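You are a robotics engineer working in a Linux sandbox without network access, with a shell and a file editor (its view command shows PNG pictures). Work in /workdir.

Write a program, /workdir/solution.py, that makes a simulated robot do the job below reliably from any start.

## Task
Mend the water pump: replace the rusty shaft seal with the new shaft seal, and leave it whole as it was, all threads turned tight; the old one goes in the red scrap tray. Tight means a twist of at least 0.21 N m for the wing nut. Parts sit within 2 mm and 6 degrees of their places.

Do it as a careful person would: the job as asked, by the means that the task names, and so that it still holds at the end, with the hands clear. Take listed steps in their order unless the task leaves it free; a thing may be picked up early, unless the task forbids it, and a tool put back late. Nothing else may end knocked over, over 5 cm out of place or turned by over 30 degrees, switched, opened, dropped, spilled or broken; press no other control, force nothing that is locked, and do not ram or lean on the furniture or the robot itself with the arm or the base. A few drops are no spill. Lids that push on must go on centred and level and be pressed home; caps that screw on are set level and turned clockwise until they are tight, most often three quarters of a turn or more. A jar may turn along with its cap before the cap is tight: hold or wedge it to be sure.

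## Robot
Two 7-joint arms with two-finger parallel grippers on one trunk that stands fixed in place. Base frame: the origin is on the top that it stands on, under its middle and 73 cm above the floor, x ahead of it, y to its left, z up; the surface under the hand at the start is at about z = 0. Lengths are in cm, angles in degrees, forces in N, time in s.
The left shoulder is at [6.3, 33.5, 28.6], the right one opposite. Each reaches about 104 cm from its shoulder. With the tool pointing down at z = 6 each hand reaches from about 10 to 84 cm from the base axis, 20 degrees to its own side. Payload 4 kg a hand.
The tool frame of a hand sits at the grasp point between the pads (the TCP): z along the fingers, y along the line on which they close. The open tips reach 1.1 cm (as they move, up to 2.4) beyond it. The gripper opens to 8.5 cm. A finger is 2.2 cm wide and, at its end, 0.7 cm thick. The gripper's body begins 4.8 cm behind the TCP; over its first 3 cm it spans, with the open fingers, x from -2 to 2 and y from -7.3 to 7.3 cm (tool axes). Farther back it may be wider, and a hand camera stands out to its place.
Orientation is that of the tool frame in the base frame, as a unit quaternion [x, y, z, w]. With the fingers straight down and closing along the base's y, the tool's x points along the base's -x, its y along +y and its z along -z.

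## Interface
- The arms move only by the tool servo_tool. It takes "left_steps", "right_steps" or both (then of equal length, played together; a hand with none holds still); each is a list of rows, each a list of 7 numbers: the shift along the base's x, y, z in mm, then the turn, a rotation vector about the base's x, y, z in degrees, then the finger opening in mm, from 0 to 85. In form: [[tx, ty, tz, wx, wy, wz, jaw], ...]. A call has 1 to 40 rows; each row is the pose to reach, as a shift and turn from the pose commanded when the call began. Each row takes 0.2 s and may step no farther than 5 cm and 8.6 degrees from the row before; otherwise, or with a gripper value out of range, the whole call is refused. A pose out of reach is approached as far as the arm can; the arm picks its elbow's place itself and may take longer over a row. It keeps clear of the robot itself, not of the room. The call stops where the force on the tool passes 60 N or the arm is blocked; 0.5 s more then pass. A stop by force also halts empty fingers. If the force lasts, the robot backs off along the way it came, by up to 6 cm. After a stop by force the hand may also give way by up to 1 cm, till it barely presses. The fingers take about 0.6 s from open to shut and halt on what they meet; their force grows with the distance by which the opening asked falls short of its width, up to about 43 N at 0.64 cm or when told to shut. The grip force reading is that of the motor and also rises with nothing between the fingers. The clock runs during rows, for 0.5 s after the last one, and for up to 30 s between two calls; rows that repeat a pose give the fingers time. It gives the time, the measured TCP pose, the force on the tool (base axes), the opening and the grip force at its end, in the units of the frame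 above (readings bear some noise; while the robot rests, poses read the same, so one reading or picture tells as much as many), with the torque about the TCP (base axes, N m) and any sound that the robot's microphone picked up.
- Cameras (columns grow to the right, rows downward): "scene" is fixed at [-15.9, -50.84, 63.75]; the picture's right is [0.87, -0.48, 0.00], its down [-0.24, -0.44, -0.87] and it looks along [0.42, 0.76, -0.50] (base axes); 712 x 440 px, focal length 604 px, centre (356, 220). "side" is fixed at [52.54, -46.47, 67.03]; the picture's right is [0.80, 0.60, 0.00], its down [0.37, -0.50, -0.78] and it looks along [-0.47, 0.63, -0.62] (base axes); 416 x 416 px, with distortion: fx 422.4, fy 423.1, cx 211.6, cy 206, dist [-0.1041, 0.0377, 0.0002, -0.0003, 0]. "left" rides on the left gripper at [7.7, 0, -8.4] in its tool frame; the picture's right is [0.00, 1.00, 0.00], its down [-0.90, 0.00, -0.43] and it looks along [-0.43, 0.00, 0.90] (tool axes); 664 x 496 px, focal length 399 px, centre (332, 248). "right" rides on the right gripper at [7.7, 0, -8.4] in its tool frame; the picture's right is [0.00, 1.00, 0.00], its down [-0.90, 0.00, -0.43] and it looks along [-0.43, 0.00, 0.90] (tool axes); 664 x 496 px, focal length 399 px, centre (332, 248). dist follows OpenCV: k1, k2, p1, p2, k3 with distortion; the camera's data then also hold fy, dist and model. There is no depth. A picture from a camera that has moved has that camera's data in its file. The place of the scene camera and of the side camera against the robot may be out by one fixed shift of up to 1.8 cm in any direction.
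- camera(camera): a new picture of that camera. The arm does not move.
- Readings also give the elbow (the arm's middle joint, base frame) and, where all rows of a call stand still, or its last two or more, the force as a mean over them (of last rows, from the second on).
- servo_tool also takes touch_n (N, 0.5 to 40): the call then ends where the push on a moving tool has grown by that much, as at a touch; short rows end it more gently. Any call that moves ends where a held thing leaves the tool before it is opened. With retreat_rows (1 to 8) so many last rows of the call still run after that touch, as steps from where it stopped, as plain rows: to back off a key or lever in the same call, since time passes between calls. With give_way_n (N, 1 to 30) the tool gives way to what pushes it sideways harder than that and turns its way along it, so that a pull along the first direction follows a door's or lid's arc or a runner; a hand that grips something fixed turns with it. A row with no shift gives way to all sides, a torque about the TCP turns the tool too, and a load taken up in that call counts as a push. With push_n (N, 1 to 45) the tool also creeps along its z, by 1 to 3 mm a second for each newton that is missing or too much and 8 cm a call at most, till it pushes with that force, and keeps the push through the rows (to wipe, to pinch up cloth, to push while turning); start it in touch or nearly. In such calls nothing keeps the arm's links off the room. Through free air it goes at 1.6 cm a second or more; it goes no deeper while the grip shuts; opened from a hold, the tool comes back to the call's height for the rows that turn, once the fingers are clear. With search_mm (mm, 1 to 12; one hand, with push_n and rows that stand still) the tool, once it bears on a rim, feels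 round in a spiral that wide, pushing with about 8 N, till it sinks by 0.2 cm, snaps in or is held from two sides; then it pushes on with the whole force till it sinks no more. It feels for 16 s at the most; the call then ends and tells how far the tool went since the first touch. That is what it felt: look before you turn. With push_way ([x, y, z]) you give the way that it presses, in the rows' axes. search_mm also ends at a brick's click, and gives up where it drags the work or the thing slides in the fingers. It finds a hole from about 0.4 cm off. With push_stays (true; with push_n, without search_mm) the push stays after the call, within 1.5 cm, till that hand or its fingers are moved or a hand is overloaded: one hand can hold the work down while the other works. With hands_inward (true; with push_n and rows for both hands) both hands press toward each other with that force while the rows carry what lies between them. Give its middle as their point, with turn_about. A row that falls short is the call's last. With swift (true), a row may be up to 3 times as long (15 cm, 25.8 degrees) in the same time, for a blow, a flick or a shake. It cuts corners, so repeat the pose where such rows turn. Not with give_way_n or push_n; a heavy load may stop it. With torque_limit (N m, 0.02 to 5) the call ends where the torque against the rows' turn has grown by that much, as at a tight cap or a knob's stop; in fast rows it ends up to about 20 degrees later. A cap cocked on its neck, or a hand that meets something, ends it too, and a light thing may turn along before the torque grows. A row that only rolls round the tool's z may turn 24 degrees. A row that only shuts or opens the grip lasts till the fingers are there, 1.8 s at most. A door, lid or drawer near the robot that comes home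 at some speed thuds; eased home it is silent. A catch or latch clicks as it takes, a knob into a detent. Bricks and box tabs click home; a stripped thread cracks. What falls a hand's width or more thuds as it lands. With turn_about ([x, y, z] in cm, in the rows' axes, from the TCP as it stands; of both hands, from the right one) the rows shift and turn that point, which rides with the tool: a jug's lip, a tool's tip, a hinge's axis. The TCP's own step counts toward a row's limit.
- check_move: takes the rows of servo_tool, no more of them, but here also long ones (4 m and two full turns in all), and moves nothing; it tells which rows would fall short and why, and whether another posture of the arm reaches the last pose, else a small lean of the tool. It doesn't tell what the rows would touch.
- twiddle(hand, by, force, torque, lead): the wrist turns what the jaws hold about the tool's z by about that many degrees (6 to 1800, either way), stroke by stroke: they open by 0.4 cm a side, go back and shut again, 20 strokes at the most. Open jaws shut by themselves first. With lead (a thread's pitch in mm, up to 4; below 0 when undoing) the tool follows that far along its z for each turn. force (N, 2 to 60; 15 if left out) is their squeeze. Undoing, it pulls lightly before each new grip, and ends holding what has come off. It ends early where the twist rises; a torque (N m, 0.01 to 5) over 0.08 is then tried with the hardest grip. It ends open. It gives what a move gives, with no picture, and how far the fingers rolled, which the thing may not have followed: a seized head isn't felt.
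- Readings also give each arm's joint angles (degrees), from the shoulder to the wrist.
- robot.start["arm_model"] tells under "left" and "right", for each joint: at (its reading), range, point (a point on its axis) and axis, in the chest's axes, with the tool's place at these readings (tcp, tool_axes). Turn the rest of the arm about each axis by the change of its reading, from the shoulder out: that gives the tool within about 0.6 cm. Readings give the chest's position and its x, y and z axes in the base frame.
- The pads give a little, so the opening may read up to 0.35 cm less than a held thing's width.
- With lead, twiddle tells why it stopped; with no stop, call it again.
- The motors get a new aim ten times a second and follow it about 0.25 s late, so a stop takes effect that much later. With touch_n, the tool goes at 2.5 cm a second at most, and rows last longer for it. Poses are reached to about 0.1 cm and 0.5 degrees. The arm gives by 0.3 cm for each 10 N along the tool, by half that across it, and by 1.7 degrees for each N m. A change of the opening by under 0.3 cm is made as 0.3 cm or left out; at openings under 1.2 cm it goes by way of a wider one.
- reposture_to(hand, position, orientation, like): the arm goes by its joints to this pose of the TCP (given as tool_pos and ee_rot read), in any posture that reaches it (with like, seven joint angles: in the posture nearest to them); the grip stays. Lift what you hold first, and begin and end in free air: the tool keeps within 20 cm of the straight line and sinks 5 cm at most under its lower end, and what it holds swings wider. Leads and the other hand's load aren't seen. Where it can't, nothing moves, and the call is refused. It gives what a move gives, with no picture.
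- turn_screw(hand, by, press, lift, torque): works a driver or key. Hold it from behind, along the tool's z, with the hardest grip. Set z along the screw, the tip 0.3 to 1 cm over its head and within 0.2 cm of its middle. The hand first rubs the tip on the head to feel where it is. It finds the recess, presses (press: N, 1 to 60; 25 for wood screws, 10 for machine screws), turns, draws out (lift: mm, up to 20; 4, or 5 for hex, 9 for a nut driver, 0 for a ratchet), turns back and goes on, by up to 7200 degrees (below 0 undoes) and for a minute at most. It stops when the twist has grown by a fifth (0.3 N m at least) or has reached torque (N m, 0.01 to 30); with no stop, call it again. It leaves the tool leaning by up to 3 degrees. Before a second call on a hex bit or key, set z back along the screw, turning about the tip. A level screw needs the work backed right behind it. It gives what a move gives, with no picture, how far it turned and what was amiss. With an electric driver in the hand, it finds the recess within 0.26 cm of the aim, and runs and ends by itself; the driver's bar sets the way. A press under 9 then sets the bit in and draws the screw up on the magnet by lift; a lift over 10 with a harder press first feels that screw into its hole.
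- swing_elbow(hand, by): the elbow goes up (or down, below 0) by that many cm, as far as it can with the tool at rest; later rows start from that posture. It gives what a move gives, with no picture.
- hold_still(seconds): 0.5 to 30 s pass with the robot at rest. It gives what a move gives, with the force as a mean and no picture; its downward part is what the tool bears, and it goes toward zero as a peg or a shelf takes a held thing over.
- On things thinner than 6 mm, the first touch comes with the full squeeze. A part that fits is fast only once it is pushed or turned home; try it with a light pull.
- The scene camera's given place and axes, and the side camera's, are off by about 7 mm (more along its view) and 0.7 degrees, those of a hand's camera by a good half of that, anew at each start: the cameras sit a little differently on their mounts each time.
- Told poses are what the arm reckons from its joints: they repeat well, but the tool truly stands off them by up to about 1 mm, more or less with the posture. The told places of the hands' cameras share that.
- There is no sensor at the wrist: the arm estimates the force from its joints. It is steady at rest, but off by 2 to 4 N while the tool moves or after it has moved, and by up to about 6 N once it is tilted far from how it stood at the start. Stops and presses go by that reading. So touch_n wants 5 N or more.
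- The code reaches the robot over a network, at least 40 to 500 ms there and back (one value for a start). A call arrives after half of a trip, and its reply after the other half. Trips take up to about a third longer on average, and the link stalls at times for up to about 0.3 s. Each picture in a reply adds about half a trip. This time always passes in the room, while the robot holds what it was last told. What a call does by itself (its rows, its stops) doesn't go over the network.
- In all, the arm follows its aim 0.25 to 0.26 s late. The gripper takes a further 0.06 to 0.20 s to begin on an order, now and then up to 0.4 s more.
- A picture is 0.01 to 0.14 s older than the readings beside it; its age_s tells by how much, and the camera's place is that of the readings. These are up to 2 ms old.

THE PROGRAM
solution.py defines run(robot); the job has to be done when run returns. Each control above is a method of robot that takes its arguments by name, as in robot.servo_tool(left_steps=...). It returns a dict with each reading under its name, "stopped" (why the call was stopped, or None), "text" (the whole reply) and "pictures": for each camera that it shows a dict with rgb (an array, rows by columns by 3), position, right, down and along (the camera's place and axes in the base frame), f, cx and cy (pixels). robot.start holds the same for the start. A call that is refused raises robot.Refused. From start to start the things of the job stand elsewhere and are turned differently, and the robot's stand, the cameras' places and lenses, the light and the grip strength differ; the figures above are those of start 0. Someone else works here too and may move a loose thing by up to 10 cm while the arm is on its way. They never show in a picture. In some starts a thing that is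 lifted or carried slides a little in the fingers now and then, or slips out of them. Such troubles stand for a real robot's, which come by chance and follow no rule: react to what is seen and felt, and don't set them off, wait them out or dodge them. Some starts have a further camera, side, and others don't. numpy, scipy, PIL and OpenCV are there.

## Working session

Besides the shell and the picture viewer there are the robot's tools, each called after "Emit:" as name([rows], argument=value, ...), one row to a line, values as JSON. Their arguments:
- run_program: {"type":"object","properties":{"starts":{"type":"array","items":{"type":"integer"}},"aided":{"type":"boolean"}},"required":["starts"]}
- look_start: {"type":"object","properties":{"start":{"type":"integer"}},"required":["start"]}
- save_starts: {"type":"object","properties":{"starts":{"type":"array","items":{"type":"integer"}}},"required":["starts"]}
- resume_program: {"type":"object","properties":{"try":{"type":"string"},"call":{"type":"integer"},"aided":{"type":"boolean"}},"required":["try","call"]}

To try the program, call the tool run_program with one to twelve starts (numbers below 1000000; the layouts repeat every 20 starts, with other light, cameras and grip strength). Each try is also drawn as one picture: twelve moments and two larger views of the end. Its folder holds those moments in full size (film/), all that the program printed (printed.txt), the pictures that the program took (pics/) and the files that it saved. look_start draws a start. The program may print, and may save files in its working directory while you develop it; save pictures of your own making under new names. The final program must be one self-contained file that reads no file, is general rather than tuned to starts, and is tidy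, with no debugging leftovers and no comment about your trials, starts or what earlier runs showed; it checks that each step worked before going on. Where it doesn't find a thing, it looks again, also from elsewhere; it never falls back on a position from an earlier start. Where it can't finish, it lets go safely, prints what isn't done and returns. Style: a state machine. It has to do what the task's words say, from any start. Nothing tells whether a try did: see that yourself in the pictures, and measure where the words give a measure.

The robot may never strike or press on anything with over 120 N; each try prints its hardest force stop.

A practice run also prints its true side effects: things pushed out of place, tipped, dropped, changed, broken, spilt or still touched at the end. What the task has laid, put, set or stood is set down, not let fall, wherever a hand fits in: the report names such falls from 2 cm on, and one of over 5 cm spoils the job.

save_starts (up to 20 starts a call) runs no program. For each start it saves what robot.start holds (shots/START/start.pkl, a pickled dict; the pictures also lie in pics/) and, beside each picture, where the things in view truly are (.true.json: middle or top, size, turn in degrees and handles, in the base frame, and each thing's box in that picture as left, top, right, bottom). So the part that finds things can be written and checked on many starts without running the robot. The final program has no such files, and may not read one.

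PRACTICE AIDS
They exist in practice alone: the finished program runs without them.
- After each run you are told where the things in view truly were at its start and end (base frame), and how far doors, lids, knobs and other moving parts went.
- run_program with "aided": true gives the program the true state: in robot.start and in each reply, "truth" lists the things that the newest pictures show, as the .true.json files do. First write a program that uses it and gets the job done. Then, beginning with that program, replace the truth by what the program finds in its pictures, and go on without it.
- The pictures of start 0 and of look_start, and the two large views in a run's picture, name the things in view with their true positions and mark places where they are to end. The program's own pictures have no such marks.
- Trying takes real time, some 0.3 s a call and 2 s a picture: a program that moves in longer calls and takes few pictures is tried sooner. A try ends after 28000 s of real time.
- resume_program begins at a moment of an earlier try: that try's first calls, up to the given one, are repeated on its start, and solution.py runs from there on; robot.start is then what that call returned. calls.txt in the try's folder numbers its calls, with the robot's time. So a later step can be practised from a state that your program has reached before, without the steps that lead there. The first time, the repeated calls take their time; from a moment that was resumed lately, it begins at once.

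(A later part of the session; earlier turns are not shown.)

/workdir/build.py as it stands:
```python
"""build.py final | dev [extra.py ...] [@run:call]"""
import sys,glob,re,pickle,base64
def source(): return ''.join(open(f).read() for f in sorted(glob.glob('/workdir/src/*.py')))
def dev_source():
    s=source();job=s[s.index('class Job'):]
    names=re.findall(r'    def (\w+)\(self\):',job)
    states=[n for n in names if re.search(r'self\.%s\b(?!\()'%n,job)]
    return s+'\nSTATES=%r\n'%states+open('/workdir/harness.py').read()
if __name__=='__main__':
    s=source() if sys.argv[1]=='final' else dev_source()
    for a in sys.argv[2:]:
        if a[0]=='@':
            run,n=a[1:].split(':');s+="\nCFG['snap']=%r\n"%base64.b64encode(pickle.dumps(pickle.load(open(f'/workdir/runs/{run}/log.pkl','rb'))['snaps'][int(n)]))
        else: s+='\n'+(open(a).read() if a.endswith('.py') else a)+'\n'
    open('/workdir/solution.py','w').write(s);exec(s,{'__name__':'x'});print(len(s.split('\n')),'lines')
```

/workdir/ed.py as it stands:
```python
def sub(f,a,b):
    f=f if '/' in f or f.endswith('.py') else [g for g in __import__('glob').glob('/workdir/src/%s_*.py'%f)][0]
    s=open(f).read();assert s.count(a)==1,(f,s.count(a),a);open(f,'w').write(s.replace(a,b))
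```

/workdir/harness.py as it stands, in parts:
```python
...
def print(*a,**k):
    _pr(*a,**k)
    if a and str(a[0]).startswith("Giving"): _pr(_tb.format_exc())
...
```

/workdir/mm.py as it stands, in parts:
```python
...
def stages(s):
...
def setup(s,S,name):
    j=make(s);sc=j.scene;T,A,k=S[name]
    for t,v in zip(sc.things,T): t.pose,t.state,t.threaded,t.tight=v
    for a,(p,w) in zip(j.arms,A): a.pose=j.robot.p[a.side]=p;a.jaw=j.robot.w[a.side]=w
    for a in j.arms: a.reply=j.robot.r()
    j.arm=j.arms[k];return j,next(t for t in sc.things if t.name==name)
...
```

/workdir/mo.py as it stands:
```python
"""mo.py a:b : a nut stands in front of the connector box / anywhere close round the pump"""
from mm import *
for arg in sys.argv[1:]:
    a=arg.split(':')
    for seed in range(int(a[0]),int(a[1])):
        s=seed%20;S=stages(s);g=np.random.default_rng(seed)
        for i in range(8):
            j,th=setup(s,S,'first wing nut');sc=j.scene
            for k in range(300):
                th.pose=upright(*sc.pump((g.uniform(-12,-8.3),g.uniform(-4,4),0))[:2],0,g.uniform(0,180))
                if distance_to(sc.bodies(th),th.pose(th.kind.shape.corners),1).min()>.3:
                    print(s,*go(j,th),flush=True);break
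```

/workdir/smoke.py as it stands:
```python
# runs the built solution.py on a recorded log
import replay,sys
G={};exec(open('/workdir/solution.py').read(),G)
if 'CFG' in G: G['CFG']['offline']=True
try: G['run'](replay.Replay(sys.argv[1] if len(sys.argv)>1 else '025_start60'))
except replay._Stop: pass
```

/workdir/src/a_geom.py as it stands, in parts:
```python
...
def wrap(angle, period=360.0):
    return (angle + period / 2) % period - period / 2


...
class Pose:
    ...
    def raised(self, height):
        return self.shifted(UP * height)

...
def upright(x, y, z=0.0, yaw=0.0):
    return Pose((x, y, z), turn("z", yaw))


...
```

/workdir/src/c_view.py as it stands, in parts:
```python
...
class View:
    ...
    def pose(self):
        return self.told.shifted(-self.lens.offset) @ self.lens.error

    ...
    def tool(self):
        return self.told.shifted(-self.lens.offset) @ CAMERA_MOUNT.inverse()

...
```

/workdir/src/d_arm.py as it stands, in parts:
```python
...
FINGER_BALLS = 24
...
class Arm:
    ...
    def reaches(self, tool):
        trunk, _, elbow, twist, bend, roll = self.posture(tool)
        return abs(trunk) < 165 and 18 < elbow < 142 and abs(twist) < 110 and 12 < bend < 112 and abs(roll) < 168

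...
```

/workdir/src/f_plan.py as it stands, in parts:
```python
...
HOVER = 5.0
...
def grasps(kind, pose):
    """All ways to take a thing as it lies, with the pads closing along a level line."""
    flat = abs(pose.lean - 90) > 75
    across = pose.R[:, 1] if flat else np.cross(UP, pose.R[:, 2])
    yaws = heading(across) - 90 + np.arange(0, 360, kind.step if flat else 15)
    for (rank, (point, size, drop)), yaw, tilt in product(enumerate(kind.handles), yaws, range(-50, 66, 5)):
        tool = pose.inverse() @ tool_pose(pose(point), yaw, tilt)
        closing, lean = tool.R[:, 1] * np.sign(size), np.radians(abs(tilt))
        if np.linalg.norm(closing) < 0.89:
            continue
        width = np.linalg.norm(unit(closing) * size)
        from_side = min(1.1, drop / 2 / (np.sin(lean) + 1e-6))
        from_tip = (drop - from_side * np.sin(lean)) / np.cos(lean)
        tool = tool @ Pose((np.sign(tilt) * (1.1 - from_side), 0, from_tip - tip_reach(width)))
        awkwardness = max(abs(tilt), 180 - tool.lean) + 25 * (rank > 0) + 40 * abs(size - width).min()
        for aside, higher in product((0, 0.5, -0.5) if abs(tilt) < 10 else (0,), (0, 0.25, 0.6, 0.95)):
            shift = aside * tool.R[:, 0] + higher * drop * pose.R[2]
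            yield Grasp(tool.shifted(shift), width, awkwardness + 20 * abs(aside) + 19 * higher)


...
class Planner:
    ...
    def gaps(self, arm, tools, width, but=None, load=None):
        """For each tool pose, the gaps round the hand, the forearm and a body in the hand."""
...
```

```bash
cd /workdir && grep -h FAIL /tmp/mo_a0 /tmp/mo_a1 /tmp/mn_a0 /tmp/mn_a1 | sed -E 's/^([0-9]+) FAIL ([a-z]+)[a-z ]* ([-0-9.:]+) .*/\1:\2:\3/' > hard.txt; echo 13:first:14.3:-11.7:41 >> hard.txt; cat hard.txt | tr '\n' ' '; cat > t37.py <<'E'
from mm import *
_fp=lambda p:'(%.1f %.1f %.1f y%.0f l%.0f)'%(*p.t,wrap(p.yaw),p.lean)
for arg in sys.argv[1:]:
    a=arg.split(':');s=int(a[0]);S=stages(s);j,th=setup(s,S,next(n for n in S if n.startswith(a[1])));th.pose=upright(float(a[2]),float(a[3]),0,float(a[4]));p=j.planner
    print(arg,(th.pose.t-j.scene.pump.t)[:2]);R=[]
    for arm in j.arms:
      for g in grasps(th.kind,th.pose):
        tools=[(th.pose@g).raised(h) for h in np.linspace(0,HOVER,4)]
        if not (arm.reaches(tools[0]) and arm.reaches(tools[-1])): continue
        x=p.gaps(arm,tools,g.opening)
        R.append((x[:,FINGER_BALLS:].min(),x.min(),np.unravel_index(x.argmin(),x.shape),g,arm.side))
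    seen=set()
    for r in sorted(R,key=lambda r:-min(r[0],r[1]+.12)):
        t=th.pose@r[3];key=(round(t.yaw%180/10),round(t.lean/10))
        if key in seen: continue
        seen.add(key);print('   %.2f %.2f'%r[:2],[int(i) for i in r[2]],_fp(t),'w%.1f a%.0f'%(r[3].width,r[3].awkwardness),r[4])
        if len(seen)>2: break
E
cat > /tmp/e1.py <<'E'
from ed import *
sub('f','''if abs(tilt) < 10 else (0,), (0, 0.25, 0.6, 0.95)):
            shift = aside * tool.R[:, 0] + higher * drop * pose.R[2]
''','''if abs(tilt) < 30 else (0,), (0, 0.25, 0.6, 0.95)):
            shift = aside * np.cross(pose.R[2], tool.R[:, 1]) + higher * drop * pose.R[2]
''')
E
PYTHONPATH=. python3 /tmp/e1.py; timeout 550 python3 t37.py $(cat hard.txt)
```

```text
0:first:15.5:-4.5:0 4:first:15.5:-6.9:-184 6:first:9.9:-20.6:37 6:first:9.8:-16.7:19 8:first:14.2:-5.8:-196 11:first:20.0:-11.6:-183 12:first:15.2:-21.0:-263 14:first:14.4:-5.1:72 14:first:15.4:-5.0:-184 15:first:20.4:-17.3:-186 19:first:8.6:-8.6:49 19:first:9.4:-8.7:9 19:first:8.7:-9.2:-207 4:second:40.7:11.4:72 5:first:21.8:-20.1:-226 8:second:42.0:27.6:-67 13:first:14.3:-11.7:41 0:first:15.5:-4.5:0 [-8.5  2.5]
   0.13 0.13 [0, 50] (14.9 -4.2 3.1 y150 l160) w2.9 a84 left
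   0.08 0.05 [1, 1] (15.1 -3.8 3.1 y120 l170) w2.1 a85 right
   -0.02 -0.02 [0, 32] (15.2 -3.9 3.0 y120 l175) w2.1 a80 left
4:first:15.5:-6.9:-184 [-8.5  0.1]
   0.20 0.08 [1, 1] (14.4 -6.8 3.3 y176 l160) w3.2 a41 left
   -0.55 -0.55 [0, 50] (14.5 -6.8 3.6 y176 l165) w3.2 a43 left
   -0.73 -1.04 [1, 8] (14.9 -7.2 2.8 y-154 l165) w2.9 a61 left
6:first:9.9:-20.6:37 [-9.1 -3.6]
   0.26 0.21 [0, 2] (9.1 -20.7 2.8 y-173 l155) w2.9 a71 left
   0.24 0.24 [0, 44] (9.2 -20.7 3.0 y7 l175) w2.9 a69 left
   0.09 -0.07 [0, 8] (9.7 -21.1 2.9 y-113 l180) w2.9 a64 left
6:first:9.8:-16.7:19 [-9.2  0.3]
   0.75 0.09 [1, 2] (9.1 -16.6 2.8 y-11 l160) w2.9 a66 left
   0.63 0.01 [1, 7] (8.7 -17.1 2.9 y19 l160) w3.2 a30 left
   0.11 -0.10 [0, 20] (8.9 -17.0 3.6 y-161 l165) w3.2 a43 left
8:first:14.2:-5.8:-196 [-9.8  1.2]
   0.34 0.29 [0, 0] (13.6 -6.0 2.8 y14 l165) w2.9 a66 left
   0.26 0.26 [0, 50] (13.6 -6.0 3.1 y-166 l165) w2.9 a79 left
   0.23 -0.20 [1, 13] (13.7 -5.2 2.7 y134 l170) w2.9 a56 left
11:first:20.0:-11.6:-183 [-9.   0.4]
   0.77 0.61 [1, 5] (18.9 -11.5 3.6 y177 l160) w3.2 a48 left
   0.80 -0.13 [1, 1] (19.3 -11.6 2.9 y177 l150) w3.2 a30 left
   1.52 -0.13 [1, 1] (19.3 -11.6 2.8 y177 l145) w3.2 a35 left
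12:first:15.2:-21.0:-263 [-8.8 -4. ]
   0.67 0.54 [0, 0] (14.4 -21.1 3.1 y7 l170) w1.5 a63 left
   0.64 0.52 [0, 22] (14.5 -21.1 3.0 y7 l175) w1.5 a58 left
   0.05 -0.07 [0, 6] (15.3 -20.7 3.0 y-113 l175) w2.9 a69 left
14:first:14.4:-5.1:72 [-9.6  1.9]
   0.33 0.33 [0, 32] (13.7 -5.2 3.1 y-168 l160) w2.1 a95 left
   0.30 0.30 [0, 50] (13.8 -5.2 3.1 y-168 l165) w2.1 a90 left
   0.16 0.02 [1, 9] (13.9 -4.6 2.9 y132 l175) w2.1 a73 left
14:first:15.4:-5.0:-184 [-8.6  2. ]
   0.29 0.29 [0, 50] (14.8 -4.6 3.1 y146 l160) w2.9 a84 left
   -0.12 -0.12 [0, 43] (14.8 -5.0 3.6 y176 l160) w3.2 a38 left
   -0.37 -0.50 [2, 1] (15.1 -4.4 2.7 y116 l175) w2.1 a66 left
15:first:20.4:-17.3:-186 [-8.6 -0.3]
   0.16 0.03 [1, 5] (19.3 -17.2 3.1 y174 l160) w3.2 a35 left
   -0.52 -0.52 [0, 50] (19.4 -17.2 3.6 y174 l165) w3.2 a43 left
   0.71 -0.65 [1, 1] (19.7 -17.2 2.9 y174 l150) w3.2 a30 left
19:first:8.6:-8.6:49 [-10.4   3.4]
   0.02 -0.06 [0, 21] (8.5 -8.3 3.0 y109 l175) w2.1 a80 left
   -0.02 -0.02 [0, 46] (8.8 -8.6 2.7 y-11 l170) w2.1 a67 left
   -0.09 -0.09 [0, 42] (8.4 -8.6 2.7 y-11 l175) w2.1 a56 left
19:first:9.4:-8.7:9 [-9.6  3.3]
   -0.02 -0.02 [0, 50] (8.8 -8.5 3.1 y159 l165) w2.9 a79 left
   -0.10 -0.10 [0, 32] (9.3 -8.0 3.0 y99 l175) w1.5 a58 left
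   -0.23 -0.23 [0, 50] (9.6 -8.9 2.9 y129 l175) w2.1 a73 left
19:first:8.7:-9.2:-207 [-10.3   2.8]
   0.54 0.41 [1, 4] (8.0 -9.6 3.0 y-147 l155) w2.1 a93 left
   0.25 0.25 [0, 50] (8.7 -9.2 3.6 y153 l165) w3.2 a43 left
   0.16 0.16 [0, 32] (8.7 -9.2 2.9 y123 l180) w2.9 a54 left
4:second:40.7:11.4:72 [16.7 18.4]
   0.66 0.12 [1, 0] (40.6 12.0 2.8 y102 l165) w2.9 a61 left
   0.66 0.12 [1, 3] (40.6 12.0 2.8 y-78 l165) w2.9 a61 left
   0.66 -0.00 [0, 8] (40.4 12.7 2.2 y102 l115) w2.9 a101 left
5:first:21.8:-20.1:-226 [-2.2 -8.1]
   0.76 0.54 [2, 23] (22.0 -20.9 3.1 y104 l155) w2.9 a89 left
   0.90 0.34 [0, 9] (21.9 -20.5 3.1 y104 l150) w2.9 a84 left
   1.66 0.22 [0, 6] (22.1 -21.3 2.7 y-76 l120) w2.9 a114 right
8:second:42.0:27.6:-67 [18.  34.6]
   0.85 0.15 [0, 7] (41.5 28.7 2.9 y-67 l155) w3.2 a35 left
   0.70 0.00 [0, 6] (42.1 28.4 2.8 y-97 l155) w2.9 a71 left
   0.20 -0.35 [0, 6] (42.1 28.5 2.6 y-97 l135) w2.9 a81 left
13:first:14.3:-11.7:41 [-9.7  0.3]
   1.14 0.46 [1, 7] (13.6 -11.8 3.1 y11 l160) w2.9 a84 left
   0.87 0.38 [0, 4] (13.0 -12.0 2.4 y-169 l115) w2.9 a112 right
   0.45 0.26 [1, 5] (13.6 -11.5 3.1 y161 l160) w2.1 a95 left
```

```bash
cd /workdir && cat mk.sh; (timeout 1500 python3 mm.py $(head -9 hard.txt) > /tmp/h0 2>&1 &); (timeout 1500 python3 mm.py $(tail -n +10 hard.txt) > /tmp/h1 2>&1 &); for i in $(seq 55); do sleep 10; pgrep -f mm.py >/dev/null || break; done; cut -c1-230 /tmp/h0 /tmp/h1
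```

```text
python3 mock.py 0 1 2 3 4 5 6 7 8 9 > /tmp/m1 2>&1 & python3 mock.py 10 11 12 13 14 15 16 17 18 19 > /tmp/m2 2>&1; wait; cat /tmp/m1 /tmp/m2 | tr '\n' '~' | sed 's/The [a-z]* wing nut took a twist of 0.50 N m.~//g; s/The pump is mended.~/OK/g' | tr '~' '\n' | sed 's/array//g; s/fir>b.*rus>t/rus>t/; s/imp>p.* t\([0-9]* cpu\)/ t\1/' | cut -c1-200
0 FAIL first wing nut 15.5:-4.5:0 (pump-8+2)  cpu14 {'Giving up: no hand can get at the first ': 1}
4 FAIL first wing nut 15.5:-6.9:-184 (pump-8+0)  cpu14 {'Giving up: no hand can get at the first ': 1}
6 meh first wing nut 9.9:-20.6:37 (pump-9-4) >b(l 26,-32 y30 t25) >p(l 19,-23 y10 t0) cpu9 {'approach: there is no free way': 1}
6 ok first wing nut 9.8:-16.7:19 (pump-9+0) >b(l 30,6 y-130 t20) >p(l 19,-23 y10 t0) cpu9 
8 ok first wing nut 14.2:-5.8:-196 (pump-10+1) >b(l 24,-22 y90 t15) >p(l 24,-13 y19 t0) cpu7 
11 ok first wing nut 20.0:-11.6:-183 (pump-9+0) >b(l 25,-27 y160 t20) >p(l 29,-18 y-158 t0) cpu2 
12 ok first wing nut 15.2:-21.0:-263 (pump-9-4) >b(l 9,-13 y10 t5) >p(l 24,-23 y-165 t0) cpu2 
14 ok first wing nut 14.4:-5.1:72 (pump-10+2) >b(l 24,-22 y-20 t20) >p(l 24,-13 y19 t0) cpu4 
14 ok first wing nut 15.4:-5.0:-184 (pump-9+2) >b(l 24,-22 y-90 t20) >p(l 24,-13 y-161 t0) cpu6 
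15 FAIL first wing nut 20.4:-17.3:-186 (pump-9-0)  cpu9 {'Giving up: no hand can get at the first ': 1}
19 FAIL first wing nut 8.6:-8.6:49 (pump-10+3)  cpu11 {'Giving up: no hand can get at the first ': 1}
19 FAIL first wing nut 9.4:-8.7:9 (pump-10+3)  cpu11 {'Giving up: no hand can get at the first ': 1}
19 ok first wing nut 8.7:-9.2:-207 (pump-10+3) >b(l 25,-27 y160 t15) >p(l 19,-18 y-168 t0) cpu4 
4 ok second wing nut 40.7:11.4:72 (pump+17+18) >b(l 30,12 y-130 t15) >p(l 24,-1 y-155 t0) cpu5 
5 FAIL first wing nut 21.8:-20.1:-226 (pump-2-8)  cpu105 {'approach: there is no free way': 11, 'Giving up: could not bring the first win': 1}
8 ok second wing nut 42.0:27.6:-67 (pump+18+35) >b(l 27,8 y-120 t25) >p(l 24,-1 y-155 t0) cpu2 
13 ok first wing nut 14.3:-11.7:41 (pump-10+0) >b(l 32,-27 y-130 t25) >p(l 24,-18 y-163 t0) cpu6 
```

```bash
cd /workdir && (timeout 560 sh mk.sh > /tmp/mk_new 2>&1); cat /tmp/mk_new | cut -c1-190
```

```text
0 [24. -7.] [28.1  5.7] [([ 14., 209.]), ([ 20., 215.])] OK    rus>t(l 24,16 y110 t5) new>p(l 24,-7 y92 t0)  t820 cpu10
1 [24. -7.] [31.9  9.5] [([ 14., 209.]), ([ 20., 215.])] OK    rus>t(l 14,12 y90 t5) new>p(l 24,-7 y92 t0)  t814 cpu8
2 [ 29. -12.] [12.9 -2.7] [([ 17., 212.]), ([ 22., 217.])] OK    rus>t(l 33,19 y-43 t0) new>p(l 29,-12 y58 t0)  t809 cpu5
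3 [29. -2.] [ 23.5 -17.7] [([ 22., 217.]), ([ 30., 225.])] OK    rus>t(l 24,18 y118 t5) new>p(l 29,-2 y120 t0)  t811 cpu9
4 [24. -7.] [30.5  4. ] [([ 14., 209.]), ([ 20., 215.])] OK    rus>t(l 15,10 y90 t5) new>p(l 24,-7 y-125 t0)  t819 cpu9
5 [ 24. -12.] [29.1 -1.1] [([ 12., 207.]), ([ 17., 212.])] OK    rus>t(l 18,17 y110 t10) new>p(l 24,-12 y-118 t0)  t822 cpu9
6 [ 19. -17.] [ 14.9 -25.6] [([  5., 200.]), ([  9., 204.])] OK    rus>t(l 17,3 y75 t0) new>b(l 40,10 y-118 t0) new>p(l 19,-17 y-118 t0)  t889 cpu17
7 [ 19. -17.] [  4.  -16.1] [([  5., 200.]), ([  9., 204.])] OK    rus>t(l 13,11 y98 t5) new>p(l 19,-17 y68 t0)  t817 cpu7
8 [24. -7.] [27.   6.3] [([ 14., 209.]), ([ 20., 215.])] OK    rus>t(l 11,14 y110 t10) new>p(l 24,-7 y100 t0)  t821 cpu10
9 [ 29. -12.] [16.  10.6] [([ 17., 212.]), ([ 22., 217.])] OK    rus>t(l 34,9 y118 t0) new>p(l 29,-12 y122 t5)  t808 cpu6
10 [29. -7.] [33.6  7.5] [([ 19., 214.]), ([ 26., 221.])] OK    rus>t(l 14,10 y162 t5) new>p(l 29,-7 y-130 t0)  t809 cpu9
11 [ 29. -12.] [ 27.2 -27. ] [([ 17., 212.]), ([ 22., 217.])] OK    rus>t(l 17,12 y170 t5) new>p(l 29,-12 y120 t0)  t820 cpu9
12 [ 24. -17.] [ 33.1 -28.4] [([ 10., 205.]), ([ 14., 209.])] OK    rus>t(l 24,4 y118 t0) new>p(l 24,-17 y112 t0)  t817 cpu5
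13 [ 24. -12.] [ 25.2 -25.6] [([ 12., 207.]), ([ 17., 212.])] OK    rus>t(l 21,7 y98 t0) new>p(l 24,-12 y60 t0)  t818 cpu6
14 [24. -7.] [31.7  8. ] [([ 14., 209.]), ([ 20., 215.])] OK    rus>t(l 35,22 y-42 t0) new>p(l 24,-7 y-122 t0)  t805 cpu5
15 [ 29. -17.] [ 29.5 -29.5] [([ 15., 210.]), ([ 20., 215.])] OK    rus>t(l 23,9 y118 t0) new>p(l 29,-17 y60 t0)  t828 cpu6
16 [ 29. -12.] [37.9 -6.4] [([ 17., 212.]), ([ 22., 217.])] OK    rus>t(l 30,10 y118 t0) new>p(l 29,-12 y128 t0)  t807 cpu5
17 [ 29. -12.] [ 14.3 -14.8] [([ 17., 212.]), ([ 22., 217.])] OK    rus>t(l 30,12 y118 t0) new>p(l 29,-12 y60 t0)  t823 cpu6
18 [ 29. -17.] [18.2 -6.4] [([ 15., 210.]), ([ 20., 215.])] OK    rus>t(l 30,12 y-78 t0) new>p(l 29,-17 y-90 t0)  t802 cpu7
19 [ 19. -12.] [  6.  -16.3] [([  7., 202.]), ([ 10., 205.])] OK    rus>t(l 30,12 y-57 t0) new>p(l 19,-12 y55 t0)  t821 cpu7
```

```bash
cd /workdir && python3 build.py final && diff solution.py old/final_031.py; timeout 500 python3 smoke.py 026_start62 2>&1 | tail -5; cp solution.py old/final_032.py; cp -r src old/src_032
```

```text
1864 lines
1123,1124c1123,1124
<         for aside, higher in product((0, 0.5, -0.5) if abs(tilt) < 30 else (0,), (0, 0.25, 0.6, 0.95)):
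<             shift = aside * np.cross(pose.R[2], tool.R[:, 1]) + higher * drop * pose.R[2]
---
>         for aside, higher in product((0, 0.5, -0.5) if abs(tilt) < 10 else (0,), (0, 0.25, 0.6, 0.95)):
>             shift = aside * tool.R[:, 0] + higher * drop * pose.R[2]
The first wing nut took a twist of 0.39 N m.
The second wing nut took a twist of 0.39 N m.
The pump is mended.
```

Emit:
run_program(starts=[999993,3100,47201,58302,69404,71505,82606,93707,104808,215913,327016,438119])

```text
start 999993: the program ran to its end; ended at 1207 s after 516 calls; force stops 0; side effects: none; picture: runs/032_start999993/film.png
truly, at the start (base frame, cm): new shaft seal middle [25.2, -25.6, 0.8], turned 52.0 degrees; pump cover middle [22.8, -12.0, 13.4], turned -90.0 degrees; wing nut middle [24.0, -6.4, 15.0], turned -90.0 degrees; wing nut middle [24.0, -17.6, 15.0], turned -90.0 degrees; red scrap tray top [20.8, 6.7, 0.4], turned 83.0 degrees; leaflet middle [50.7, -20.5, 13.3], turned -76.0 degrees
truly, at the end (base frame, cm): new shaft seal middle [24.0, -12.0, 11.5], turned 53.0 degrees; brass impeller middle [24.0, -12.0, 13.2], turned -90.0 degrees; pump cover middle [22.8, -12.0, 13.4], turned -90.0 degrees; wing nut middle [24.0, -6.4, 15.0], turned 76.0 degrees; wing nut middle [24.0, -17.6, 15.0], turned -104.0 degrees; rusty shaft seal middle [20.7, 6.6, 1.2], turned -80.0 degrees; red scrap tray top [20.8, 6.7, 0.4], turned 83.0 degrees; red scrap tray middle [20.8, 6.7, 1.5], turned 83.0 degrees; leaflet middle [50.7, -20.5, 13.3], turned -76.0 degrees
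take: the first wing nut does not come off
carry: the left hand has lost what it held
The first wing nut took a twist of 0.48 N m.
The second wing nut took a twist of 0.37 N m.
The pump is mended.

start 3100: the program ran to its end; ended at 1167 s after 457 calls; force stops 0; side effects: none; picture: runs/032_start3100/film.png
truly, at the start (base frame, cm): new shaft seal middle [28.1, 5.7, 0.8], turned -69.0 degrees; pump cover middle [22.8, -7.0, 13.4], turned -90.0 degrees; wing nut middle [24.0, -1.4, 15.0], turned -90.0 degrees; wing nut middle [24.0, -12.6, 15.0], turned -90.0 degrees; red scrap tray top [23.8, 16.3, 0.4], turned 98.0 degrees; leaflet middle [42.8, 6.4, 13.3], turned -91.0 degrees; red scrap tray middle [23.8, 16.3, 1.5], turned 98.0 degrees
truly, at the end (base frame, cm): new shaft seal middle [24.0, -7.0, 11.5], turned -76.0 degrees; brass impeller middle [24.0, -7.0, 13.2], turned -90.0 degrees; pump cover middle [22.8, -7.0, 13.4], turned -90.0 degrees; wing nut middle [24.0, -1.4, 15.0], turned -107.0 degrees; wing nut middle [24.0, -12.6, 15.0], turned 64.0 degrees; rusty shaft seal middle [23.8, 16.2, 1.2], turned -70.0 degrees; red scrap tray top [23.8, 16.3, 0.4], turned 98.0 degrees; leaflet middle [42.8, 6.4, 13.3], turned -91.0 degrees; red scrap tray middle [23.8, 16.3, 1.5], turned 98.0 degrees
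The first wing nut took a twist of 0.53 N m.
The second wing nut took a twist of 0.38 N m.
The pump is mended.

start 47201: the program ran to its end; ended at 1065 s after 461 calls; force stops 0; side effects: none; picture: runs/032_start47201/film.png
truly, at the start (base frame, cm): new shaft seal middle [31.9, 9.5, 0.8], turned 110.0 degrees; brass impeller middle [24.0, -7.0, 13.2], turned -90.0 degrees; pump cover middle [22.8, -7.0, 13.4], turned -90.0 degrees; wing nut middle [24.0, -1.4, 15.0], turned -90.0 degrees; wing nut middle [24.0, -12.6, 15.0], turned -90.0 degrees; red scrap tray top [14.5, 11.7, 0.4], turned -68.0 degrees; leaflet middle [51.2, -13.9, 13.3], turned -84.0 degrees
truly, at the end (base frame, cm): new shaft seal middle [24.0, -7.0, 11.5], turned 85.0 degrees; brass impeller middle [24.0, -7.0, 13.2], turned -90.0 degrees; pump cover middle [22.8, -7.0, 13.4], turned -90.0 degrees; wing nut middle [24.0, -1.4, 15.0], turned 79.0 degrees; wing nut middle [24.0, -12.6, 15.0], turned -111.0 degrees; rusty shaft seal middle [14.5, 11.6, 1.2], turned -90.0 degrees; red scrap tray top [14.5, 11.7, 0.4], turned -68.0 degrees; red scrap tray middle [14.5, 11.7, 1.5], turned -68.0 degrees; leaflet middle [51.2, -13.9, 13.3], turned -84.0 degrees
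The first wing nut took a twist of 0.38 N m.
The second wing nut took a twist of 0.30 N m.
The pump is mended.

start 58302: the program ran to its end; ended at 1274 s after 468 calls; force stops 0; side effects: none; picture: runs/032_start58302/film.png
truly, at the start (base frame, cm): new shaft seal middle [12.9, -2.7, 0.8], turned 51.0 degrees; brass impeller middle [29.0, -12.0, 13.2], turned -90.0 degrees; pump cover middle [27.8, -12.0, 13.4], turned -90.0 degrees; wing nut middle [29.0, -6.4, 15.0], turned -90.0 degrees; wing nut middle [29.0, -17.6, 15.0], turned -90.0 degrees; red scrap tray top [32.6, 18.6, 0.4], turned -82.0 degrees; leaflet middle [54.3, -14.1, 13.3], turned -88.0 degrees; red scrap tray middle [32.6, 18.6, 1.5], turned -82.0 degrees
truly, at the end (base frame, cm): new shaft seal middle [29.0, -12.0, 11.5], turned 78.0 degrees; brass impeller middle [29.0, -12.0, 13.2], turned -90.0 degrees; pump cover middle [27.8, -12.0, 13.4], turned -90.0 degrees; wing nut middle [29.0, -6.4, 15.0], turned -105.0 degrees; wing nut middle [29.0, -17.6, 15.0], turned 72.0 degrees; rusty shaft seal middle [32.6, 18.5, 1.2], turned -63.0 degrees; red scrap tray top [32.6, 18.6, 0.4], turned -82.0 degrees; leaflet middle [54.3, -14.1, 13.3], turned -88.0 degrees; red scrap tray middle [32.6, 18.6, 1.5], turned -82.0 degrees
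The first wing nut took a twist of 0.37 N m.
The second wing nut took a twist of 0.40 N m.
The pump is mended.

start 69404: the program ran to its end; ended at 1154 s after 475 calls; force stops 0; side effects: none; picture: runs/032_start69404/film.png
truly, at the start (base frame, cm): new shaft seal middle [30.5, 4.0, 0.8], turned 51.0 degrees; pump cover middle [22.8, -7.0, 13.4], turned -90.0 degrees; wing nut middle [24.0, -1.4, 15.0], turned -90.0 degrees; wing nut middle [24.0, -12.6, 15.0], turned -90.0 degrees; red scrap tray top [15.0, 10.2, 0.4], turned -150.0 degrees; leaflet middle [49.4, -10.0, 13.3], turned -83.0 degrees; red scrap tray middle [15.0, 10.2, 1.5], turned -150.0 degrees
truly, at the end (base frame, cm): new shaft seal middle [24.0, -7.0, 11.5], turned 44.0 degrees; brass impeller middle [24.0, -7.0, 13.2], turned -90.0 degrees; pump cover middle [22.8, -7.0, 13.4], turned -90.0 degrees; wing nut middle [24.0, -1.4, 15.0], turned 74.0 degrees; wing nut middle [24.0, -12.6, 15.0], turned 72.0 degrees; rusty shaft seal middle [15.0, 10.2, 1.2], turned 170.0 degrees; red scrap tray top [15.0, 10.2, 0.4], turned -150.0 degrees; red scrap tray middle [15.0, 10.2, 1.5], turned -150.0 degrees; leaflet middle [49.4, -10.0, 13.3], turned -83.0 degrees
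The first wing nut took a twist of 0.34 N m.
The second wing nut took a twist of 0.48 N m.
The pump is mended.

start 71505: the program ran to its end; ended at 1245 s after 539 calls; force stops 0; side effects: none; picture: runs/032_start71505/film.png
truly, at the start (base frame, cm): new shaft seal middle [29.1, -1.1, 0.8], turned 105.0 degrees; brass impeller middle [24.0, -12.0, 13.2], turned -90.0 degrees; pump cover middle [22.8, -12.0, 13.4], turned -90.0 degrees; wing nut middle [24.0, -6.4, 15.0], turned -90.0 degrees; wing nut middle [24.0, -17.6, 15.0], turned -90.0 degrees; red scrap tray top [18.0, 16.9, 0.4], turned -92.0 degrees; leaflet middle [49.3, -1.2, 13.3], turned -81.0 degrees
truly, at the end (base frame, cm): new shaft seal middle [24.0, -12.0, 11.5], turned 92.0 degrees; brass impeller middle [24.0, -12.0, 13.2], turned -90.0 degrees; pump cover middle [22.8, -12.0, 13.4], turned -90.0 degrees; wing nut middle [24.0, -6.4, 15.0], turned -113.0 degrees; wing nut middle [24.0, -17.6, 15.0], turned 64.0 degrees; rusty shaft seal middle [17.9, 16.9, 1.2], turned -79.0 degrees; red scrap tray top [18.0, 16.9, 0.4], turned -92.0 degrees; leaflet middle [49.3, -1.2, 13.3], turned -81.0 degrees; red scrap tray middle [18.0, 16.9, 1.5], turned -92.0 degrees
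carry: the left hand has lost what it held
carry: the left hand has lost what it held
take: the left arm fell short
The first wing nut took a twist of 0.47 N m.
The second wing nut took a twist of 0.36 N m.
The pump is mended.

start 82606: the program ran to its end; ended at 1114 s after 485 calls; force stops 0; side effects: none; picture: runs/032_start82606/film.png
truly, at the start (base frame, cm): new shaft seal middle [14.9, -25.6, 0.8], turned 119.0 degrees; brass impeller middle [19.0, -17.0, 13.2], turned -90.0 degrees; pump cover middle [17.8, -17.0, 13.4], turned -90.0 degrees; wing nut middle [19.0, -11.4, 15.0], turned -90.0 degrees; wing nut middle [19.0, -22.6, 15.0], turned -90.0 degrees; red scrap tray top [16.7, 3.0, 0.4], turned 17.0 degrees; leaflet middle [42.1, -19.8, 13.3], turned -72.0 degrees
truly, at the end (base frame, cm): brass impeller middle [19.0, -17.0, 13.2], turned -90.0 degrees; pump cover middle [17.8, -17.0, 13.4], turned -90.0 degrees; wing nut middle [19.0, -11.4, 15.0], turned -121.0 degrees; wing nut middle [19.0, -22.6, 15.0], turned 60.0 degrees; rusty shaft seal middle [16.6, 3.0, 1.2], turned -89.0 degrees; red scrap tray top [16.7, 3.0, 0.4], turned 17.0 degrees; leaflet middle [42.1, -19.8, 13.3], turned -72.0 degrees; red scrap tray middle [16.7, 3.0, 1.5], turned 17.0 degrees
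The first wing nut took a twist of 0.58 N m.
The second wing nut took a twist of 0.34 N m.
The pump is mended.

start 93707: the program ran to its end; ended at 1219 s after 493 calls; force stops 0; side effects: none; picture: runs/032_start93707/film.png
truly, at the start (base frame, cm): new shaft seal middle [4.0, -16.1, 0.8], turned 170.0 degrees; pump cover middle [17.8, -17.0, 13.4], turned -90.0 degrees; wing nut middle [19.0, -11.4, 15.0], turned -90.0 degrees; wing nut middle [19.0, -22.6, 15.0], turned -90.0 degrees; red scrap tray top [14.3, 13.0, 0.4], turned -112.0 degrees; leaflet middle [45.6, -19.3, 13.3], turned -78.0 degrees
truly, at the end (base frame, cm): new shaft seal middle [19.0, -17.0, 11.5], turned -131.0 degrees; brass impeller middle [19.0, -17.0, 13.2], turned -90.0 degrees; pump cover middle [17.8, -17.0, 13.4], turned -90.0 degrees; wing nut middle [19.0, -11.4, 15.0], turned -115.0 degrees; wing nut middle [19.0, -22.6, 15.0], turned -122.0 degrees; rusty shaft seal middle [13.4, 10.7, 1.2], turned -71.0 degrees; red scrap tray top [14.3, 13.0, 0.4], turned -112.0 degrees; leaflet middle [45.6, -19.3, 13.3], turned -78.0 degrees; red scrap tray middle [14.3, 13.0, 1.5], turned -112.0 degrees
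The first wing nut took a twist of 0.42 N m.
The second wing nut took a twist of 0.42 N m.
The pump is mended.

start 104808: the program ran to its end; ended at 1158 s after 459 calls; force stops 0; side effects: none; picture: runs/032_start104808/film.png
truly, at the start (base frame, cm): new shaft seal middle [27.0, 6.3, 0.8], turned -72.0 degrees; brass impeller middle [24.0, -7.0, 13.2], turned -90.0 degrees; pump cover middle [22.8, -7.0, 13.4], turned -90.0 degrees; wing nut middle [24.0, -1.4, 15.0], turned -90.0 degrees; wing nut middle [24.0, -12.6, 15.0], turned -90.0 degrees; red scrap tray top [12.5, 16.3, 0.4], turned 63.0 degrees; leaflet middle [44.9, 5.1, 13.3], turned -84.0 degrees; red scrap tray middle [12.5, 16.3, 1.5], turned 63.0 degrees
truly, at the end (base frame, cm): new shaft seal middle [24.0, -7.0, 11.5], turned -87.0 degrees; brass impeller middle [24.0, -7.0, 13.2], turned -90.0 degrees; pump cover middle [22.8, -7.0, 13.4], turned -90.0 degrees; wing nut middle [24.0, -1.4, 15.0], turned 75.0 degrees; wing nut middle [24.0, -12.6, 15.0], turned 66.0 degrees; rusty shaft seal middle [12.5, 16.3, 1.2], turned -70.0 degrees; red scrap tray top [12.5, 16.3, 0.4], turned 63.0 degrees; leaflet middle [44.9, 5.1, 13.3], turned -84.0 degrees; red scrap tray middle [12.5, 16.3, 1.5], turned 63.0 degrees
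The first wing nut took a twist of 0.39 N m.
The second wing nut took a twist of 0.38 N m.
The pump is mended.

start 215913: the program ran to its end; ended at 1131 s after 476 calls; force stops 0; side effects: none; picture: runs/032_start215913/film.png
truly, at the start (base frame, cm): new shaft seal middle [25.2, -25.6, 0.8], turned 52.0 degrees; pump cover middle [22.8, -12.0, 13.4], turned -90.0 degrees; wing nut middle [24.0, -6.4, 15.0], turned -90.0 degrees; wing nut middle [24.0, -17.6, 15.0], turned -90.0 degrees; red scrap tray top [20.8, 6.7, 0.4], turned 83.0 degrees; leaflet middle [50.7, -20.5, 13.3], turned -76.0 degrees
truly, at the end (base frame, cm): new shaft seal middle [24.0, -12.0, 11.5], turned 54.0 degrees; brass impeller middle [24.0, -12.0, 13.2], turned -89.0 degrees; pump cover middle [22.8, -12.0, 13.4], turned -90.0 degrees; wing nut middle [24.0, -6.4, 15.0], turned -107.0 degrees; wing nut middle [24.0, -17.6, 15.0], turned -108.0 degrees; rusty shaft seal middle [20.7, 6.6, 1.2], turned -90.0 degrees; red scrap tray top [20.8, 6.7, 0.4], turned 83.0 degrees; red scrap tray middle [20.8, 6.7, 1.5], turned 83.0 degrees; leaflet middle [50.7, -20.5, 13.3], turned -76.0 degrees
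The first wing nut took a twist of 0.30 N m.
The second wing nut took a twist of 0.34 N m.
The pump is mended.

start 327016: the program ran to its end; ended at 1151 s after 455 calls; force stops 0; side effects: none; picture: runs/032_start327016/film.png
truly, at the start (base frame, cm): new shaft seal middle [37.9, -6.4, 0.8], turned -130.0 degrees; brass impeller middle [29.0, -12.0, 13.2], turned -90.0 degrees; pump cover middle [27.8, -12.0, 13.4], turned -90.0 degrees; wing nut middle [29.0, -6.4, 15.0], turned -90.0 degrees; wing nut middle [29.0, -17.6, 15.0], turned -90.0 degrees; red scrap tray top [30.3, 10.4, 0.4], turned -68.0 degrees; leaflet middle [56.9, -18.5, 13.3], turned -96.0 degrees; red scrap tray middle [30.3, 10.4, 1.5], turned -68.0 degrees
truly, at the end (base frame, cm): new shaft seal middle [29.0, -12.0, 11.5], turned -176.0 degrees; brass impeller middle [29.0, -12.0, 13.2], turned -91.0 degrees; pump cover middle [27.8, -12.0, 13.4], turned -90.0 degrees; wing nut middle [29.0, -6.4, 15.0], turned -95.0 degrees; wing nut middle [29.0, -17.6, 15.0], turned 75.0 degrees; rusty shaft seal middle [30.4, 10.3, 1.2], turned -56.0 degrees; red scrap tray top [30.3, 10.4, 0.4], turned -68.0 degrees; red scrap tray middle [30.3, 10.4, 1.5], turned -68.0 degrees; leaflet middle [56.9, -18.5, 13.3], turned -96.0 degrees
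The first wing nut took a twist of 0.45 N m.
The second wing nut took a twist of 0.48 N m.
The pump is mended.

start 438119: the program ran to its end; ended at 1988 s after 583 calls; force stops 0; side effects: none; picture: runs/032_start438119/film.png
truly, at the start (base frame, cm): new shaft seal middle [6.0, -16.3, 0.8], turned 164.0 degrees; brass impeller middle [19.0, -12.0, 13.2], turned -90.0 degrees; pump cover middle [17.8, -12.0, 13.4], turned -90.0 degrees; wing nut middle [19.0, -6.4, 15.0], turned -90.0 degrees; wing nut middle [19.0, -17.6, 15.0], turned -90.0 degrees; red scrap tray top [24.1, 17.9, 0.4], turned -52.0 degrees; leaflet middle [46.1, -5.8, 13.3], turned -96.0 degrees
truly, at the end (base frame, cm): new shaft seal middle [6.0, -16.3, 0.8], turned 164.0 degrees; brass impeller middle [24.5, 0.8, 1.0], turned 118.0 degrees; pump cover middle [38.4, 27.9, 3.0], turned -30.0 degrees; wing nut middle [19.0, 3.0, 1.0], turned 150.0 degrees; wing nut middle [25.0, -27.0, 1.0], turned -170.0 degrees; rusty shaft seal middle [19.0, -12.0, 11.5], turned -90.0 degrees; red scrap tray top [24.1, 17.9, 0.4], turned -52.0 degrees; red scrap tray middle [24.1, 17.9, 1.5], turned -52.0 degrees; leaflet middle [46.3, -5.8, 13.3], turned -96.0 degrees
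carry: the left hand has lost what it held
carry: the left arm was stopped
carry: the left hand has lost what it held
Giving up: could not bring the impeller to the bench.
Not done: the new seal is not on the pump; the impeller is not on the pump; the cover is not on the pump; the first wing nut is not on the pump; the second wing nut is not on the pump; the rusty seal is not in the scrap tray.
```

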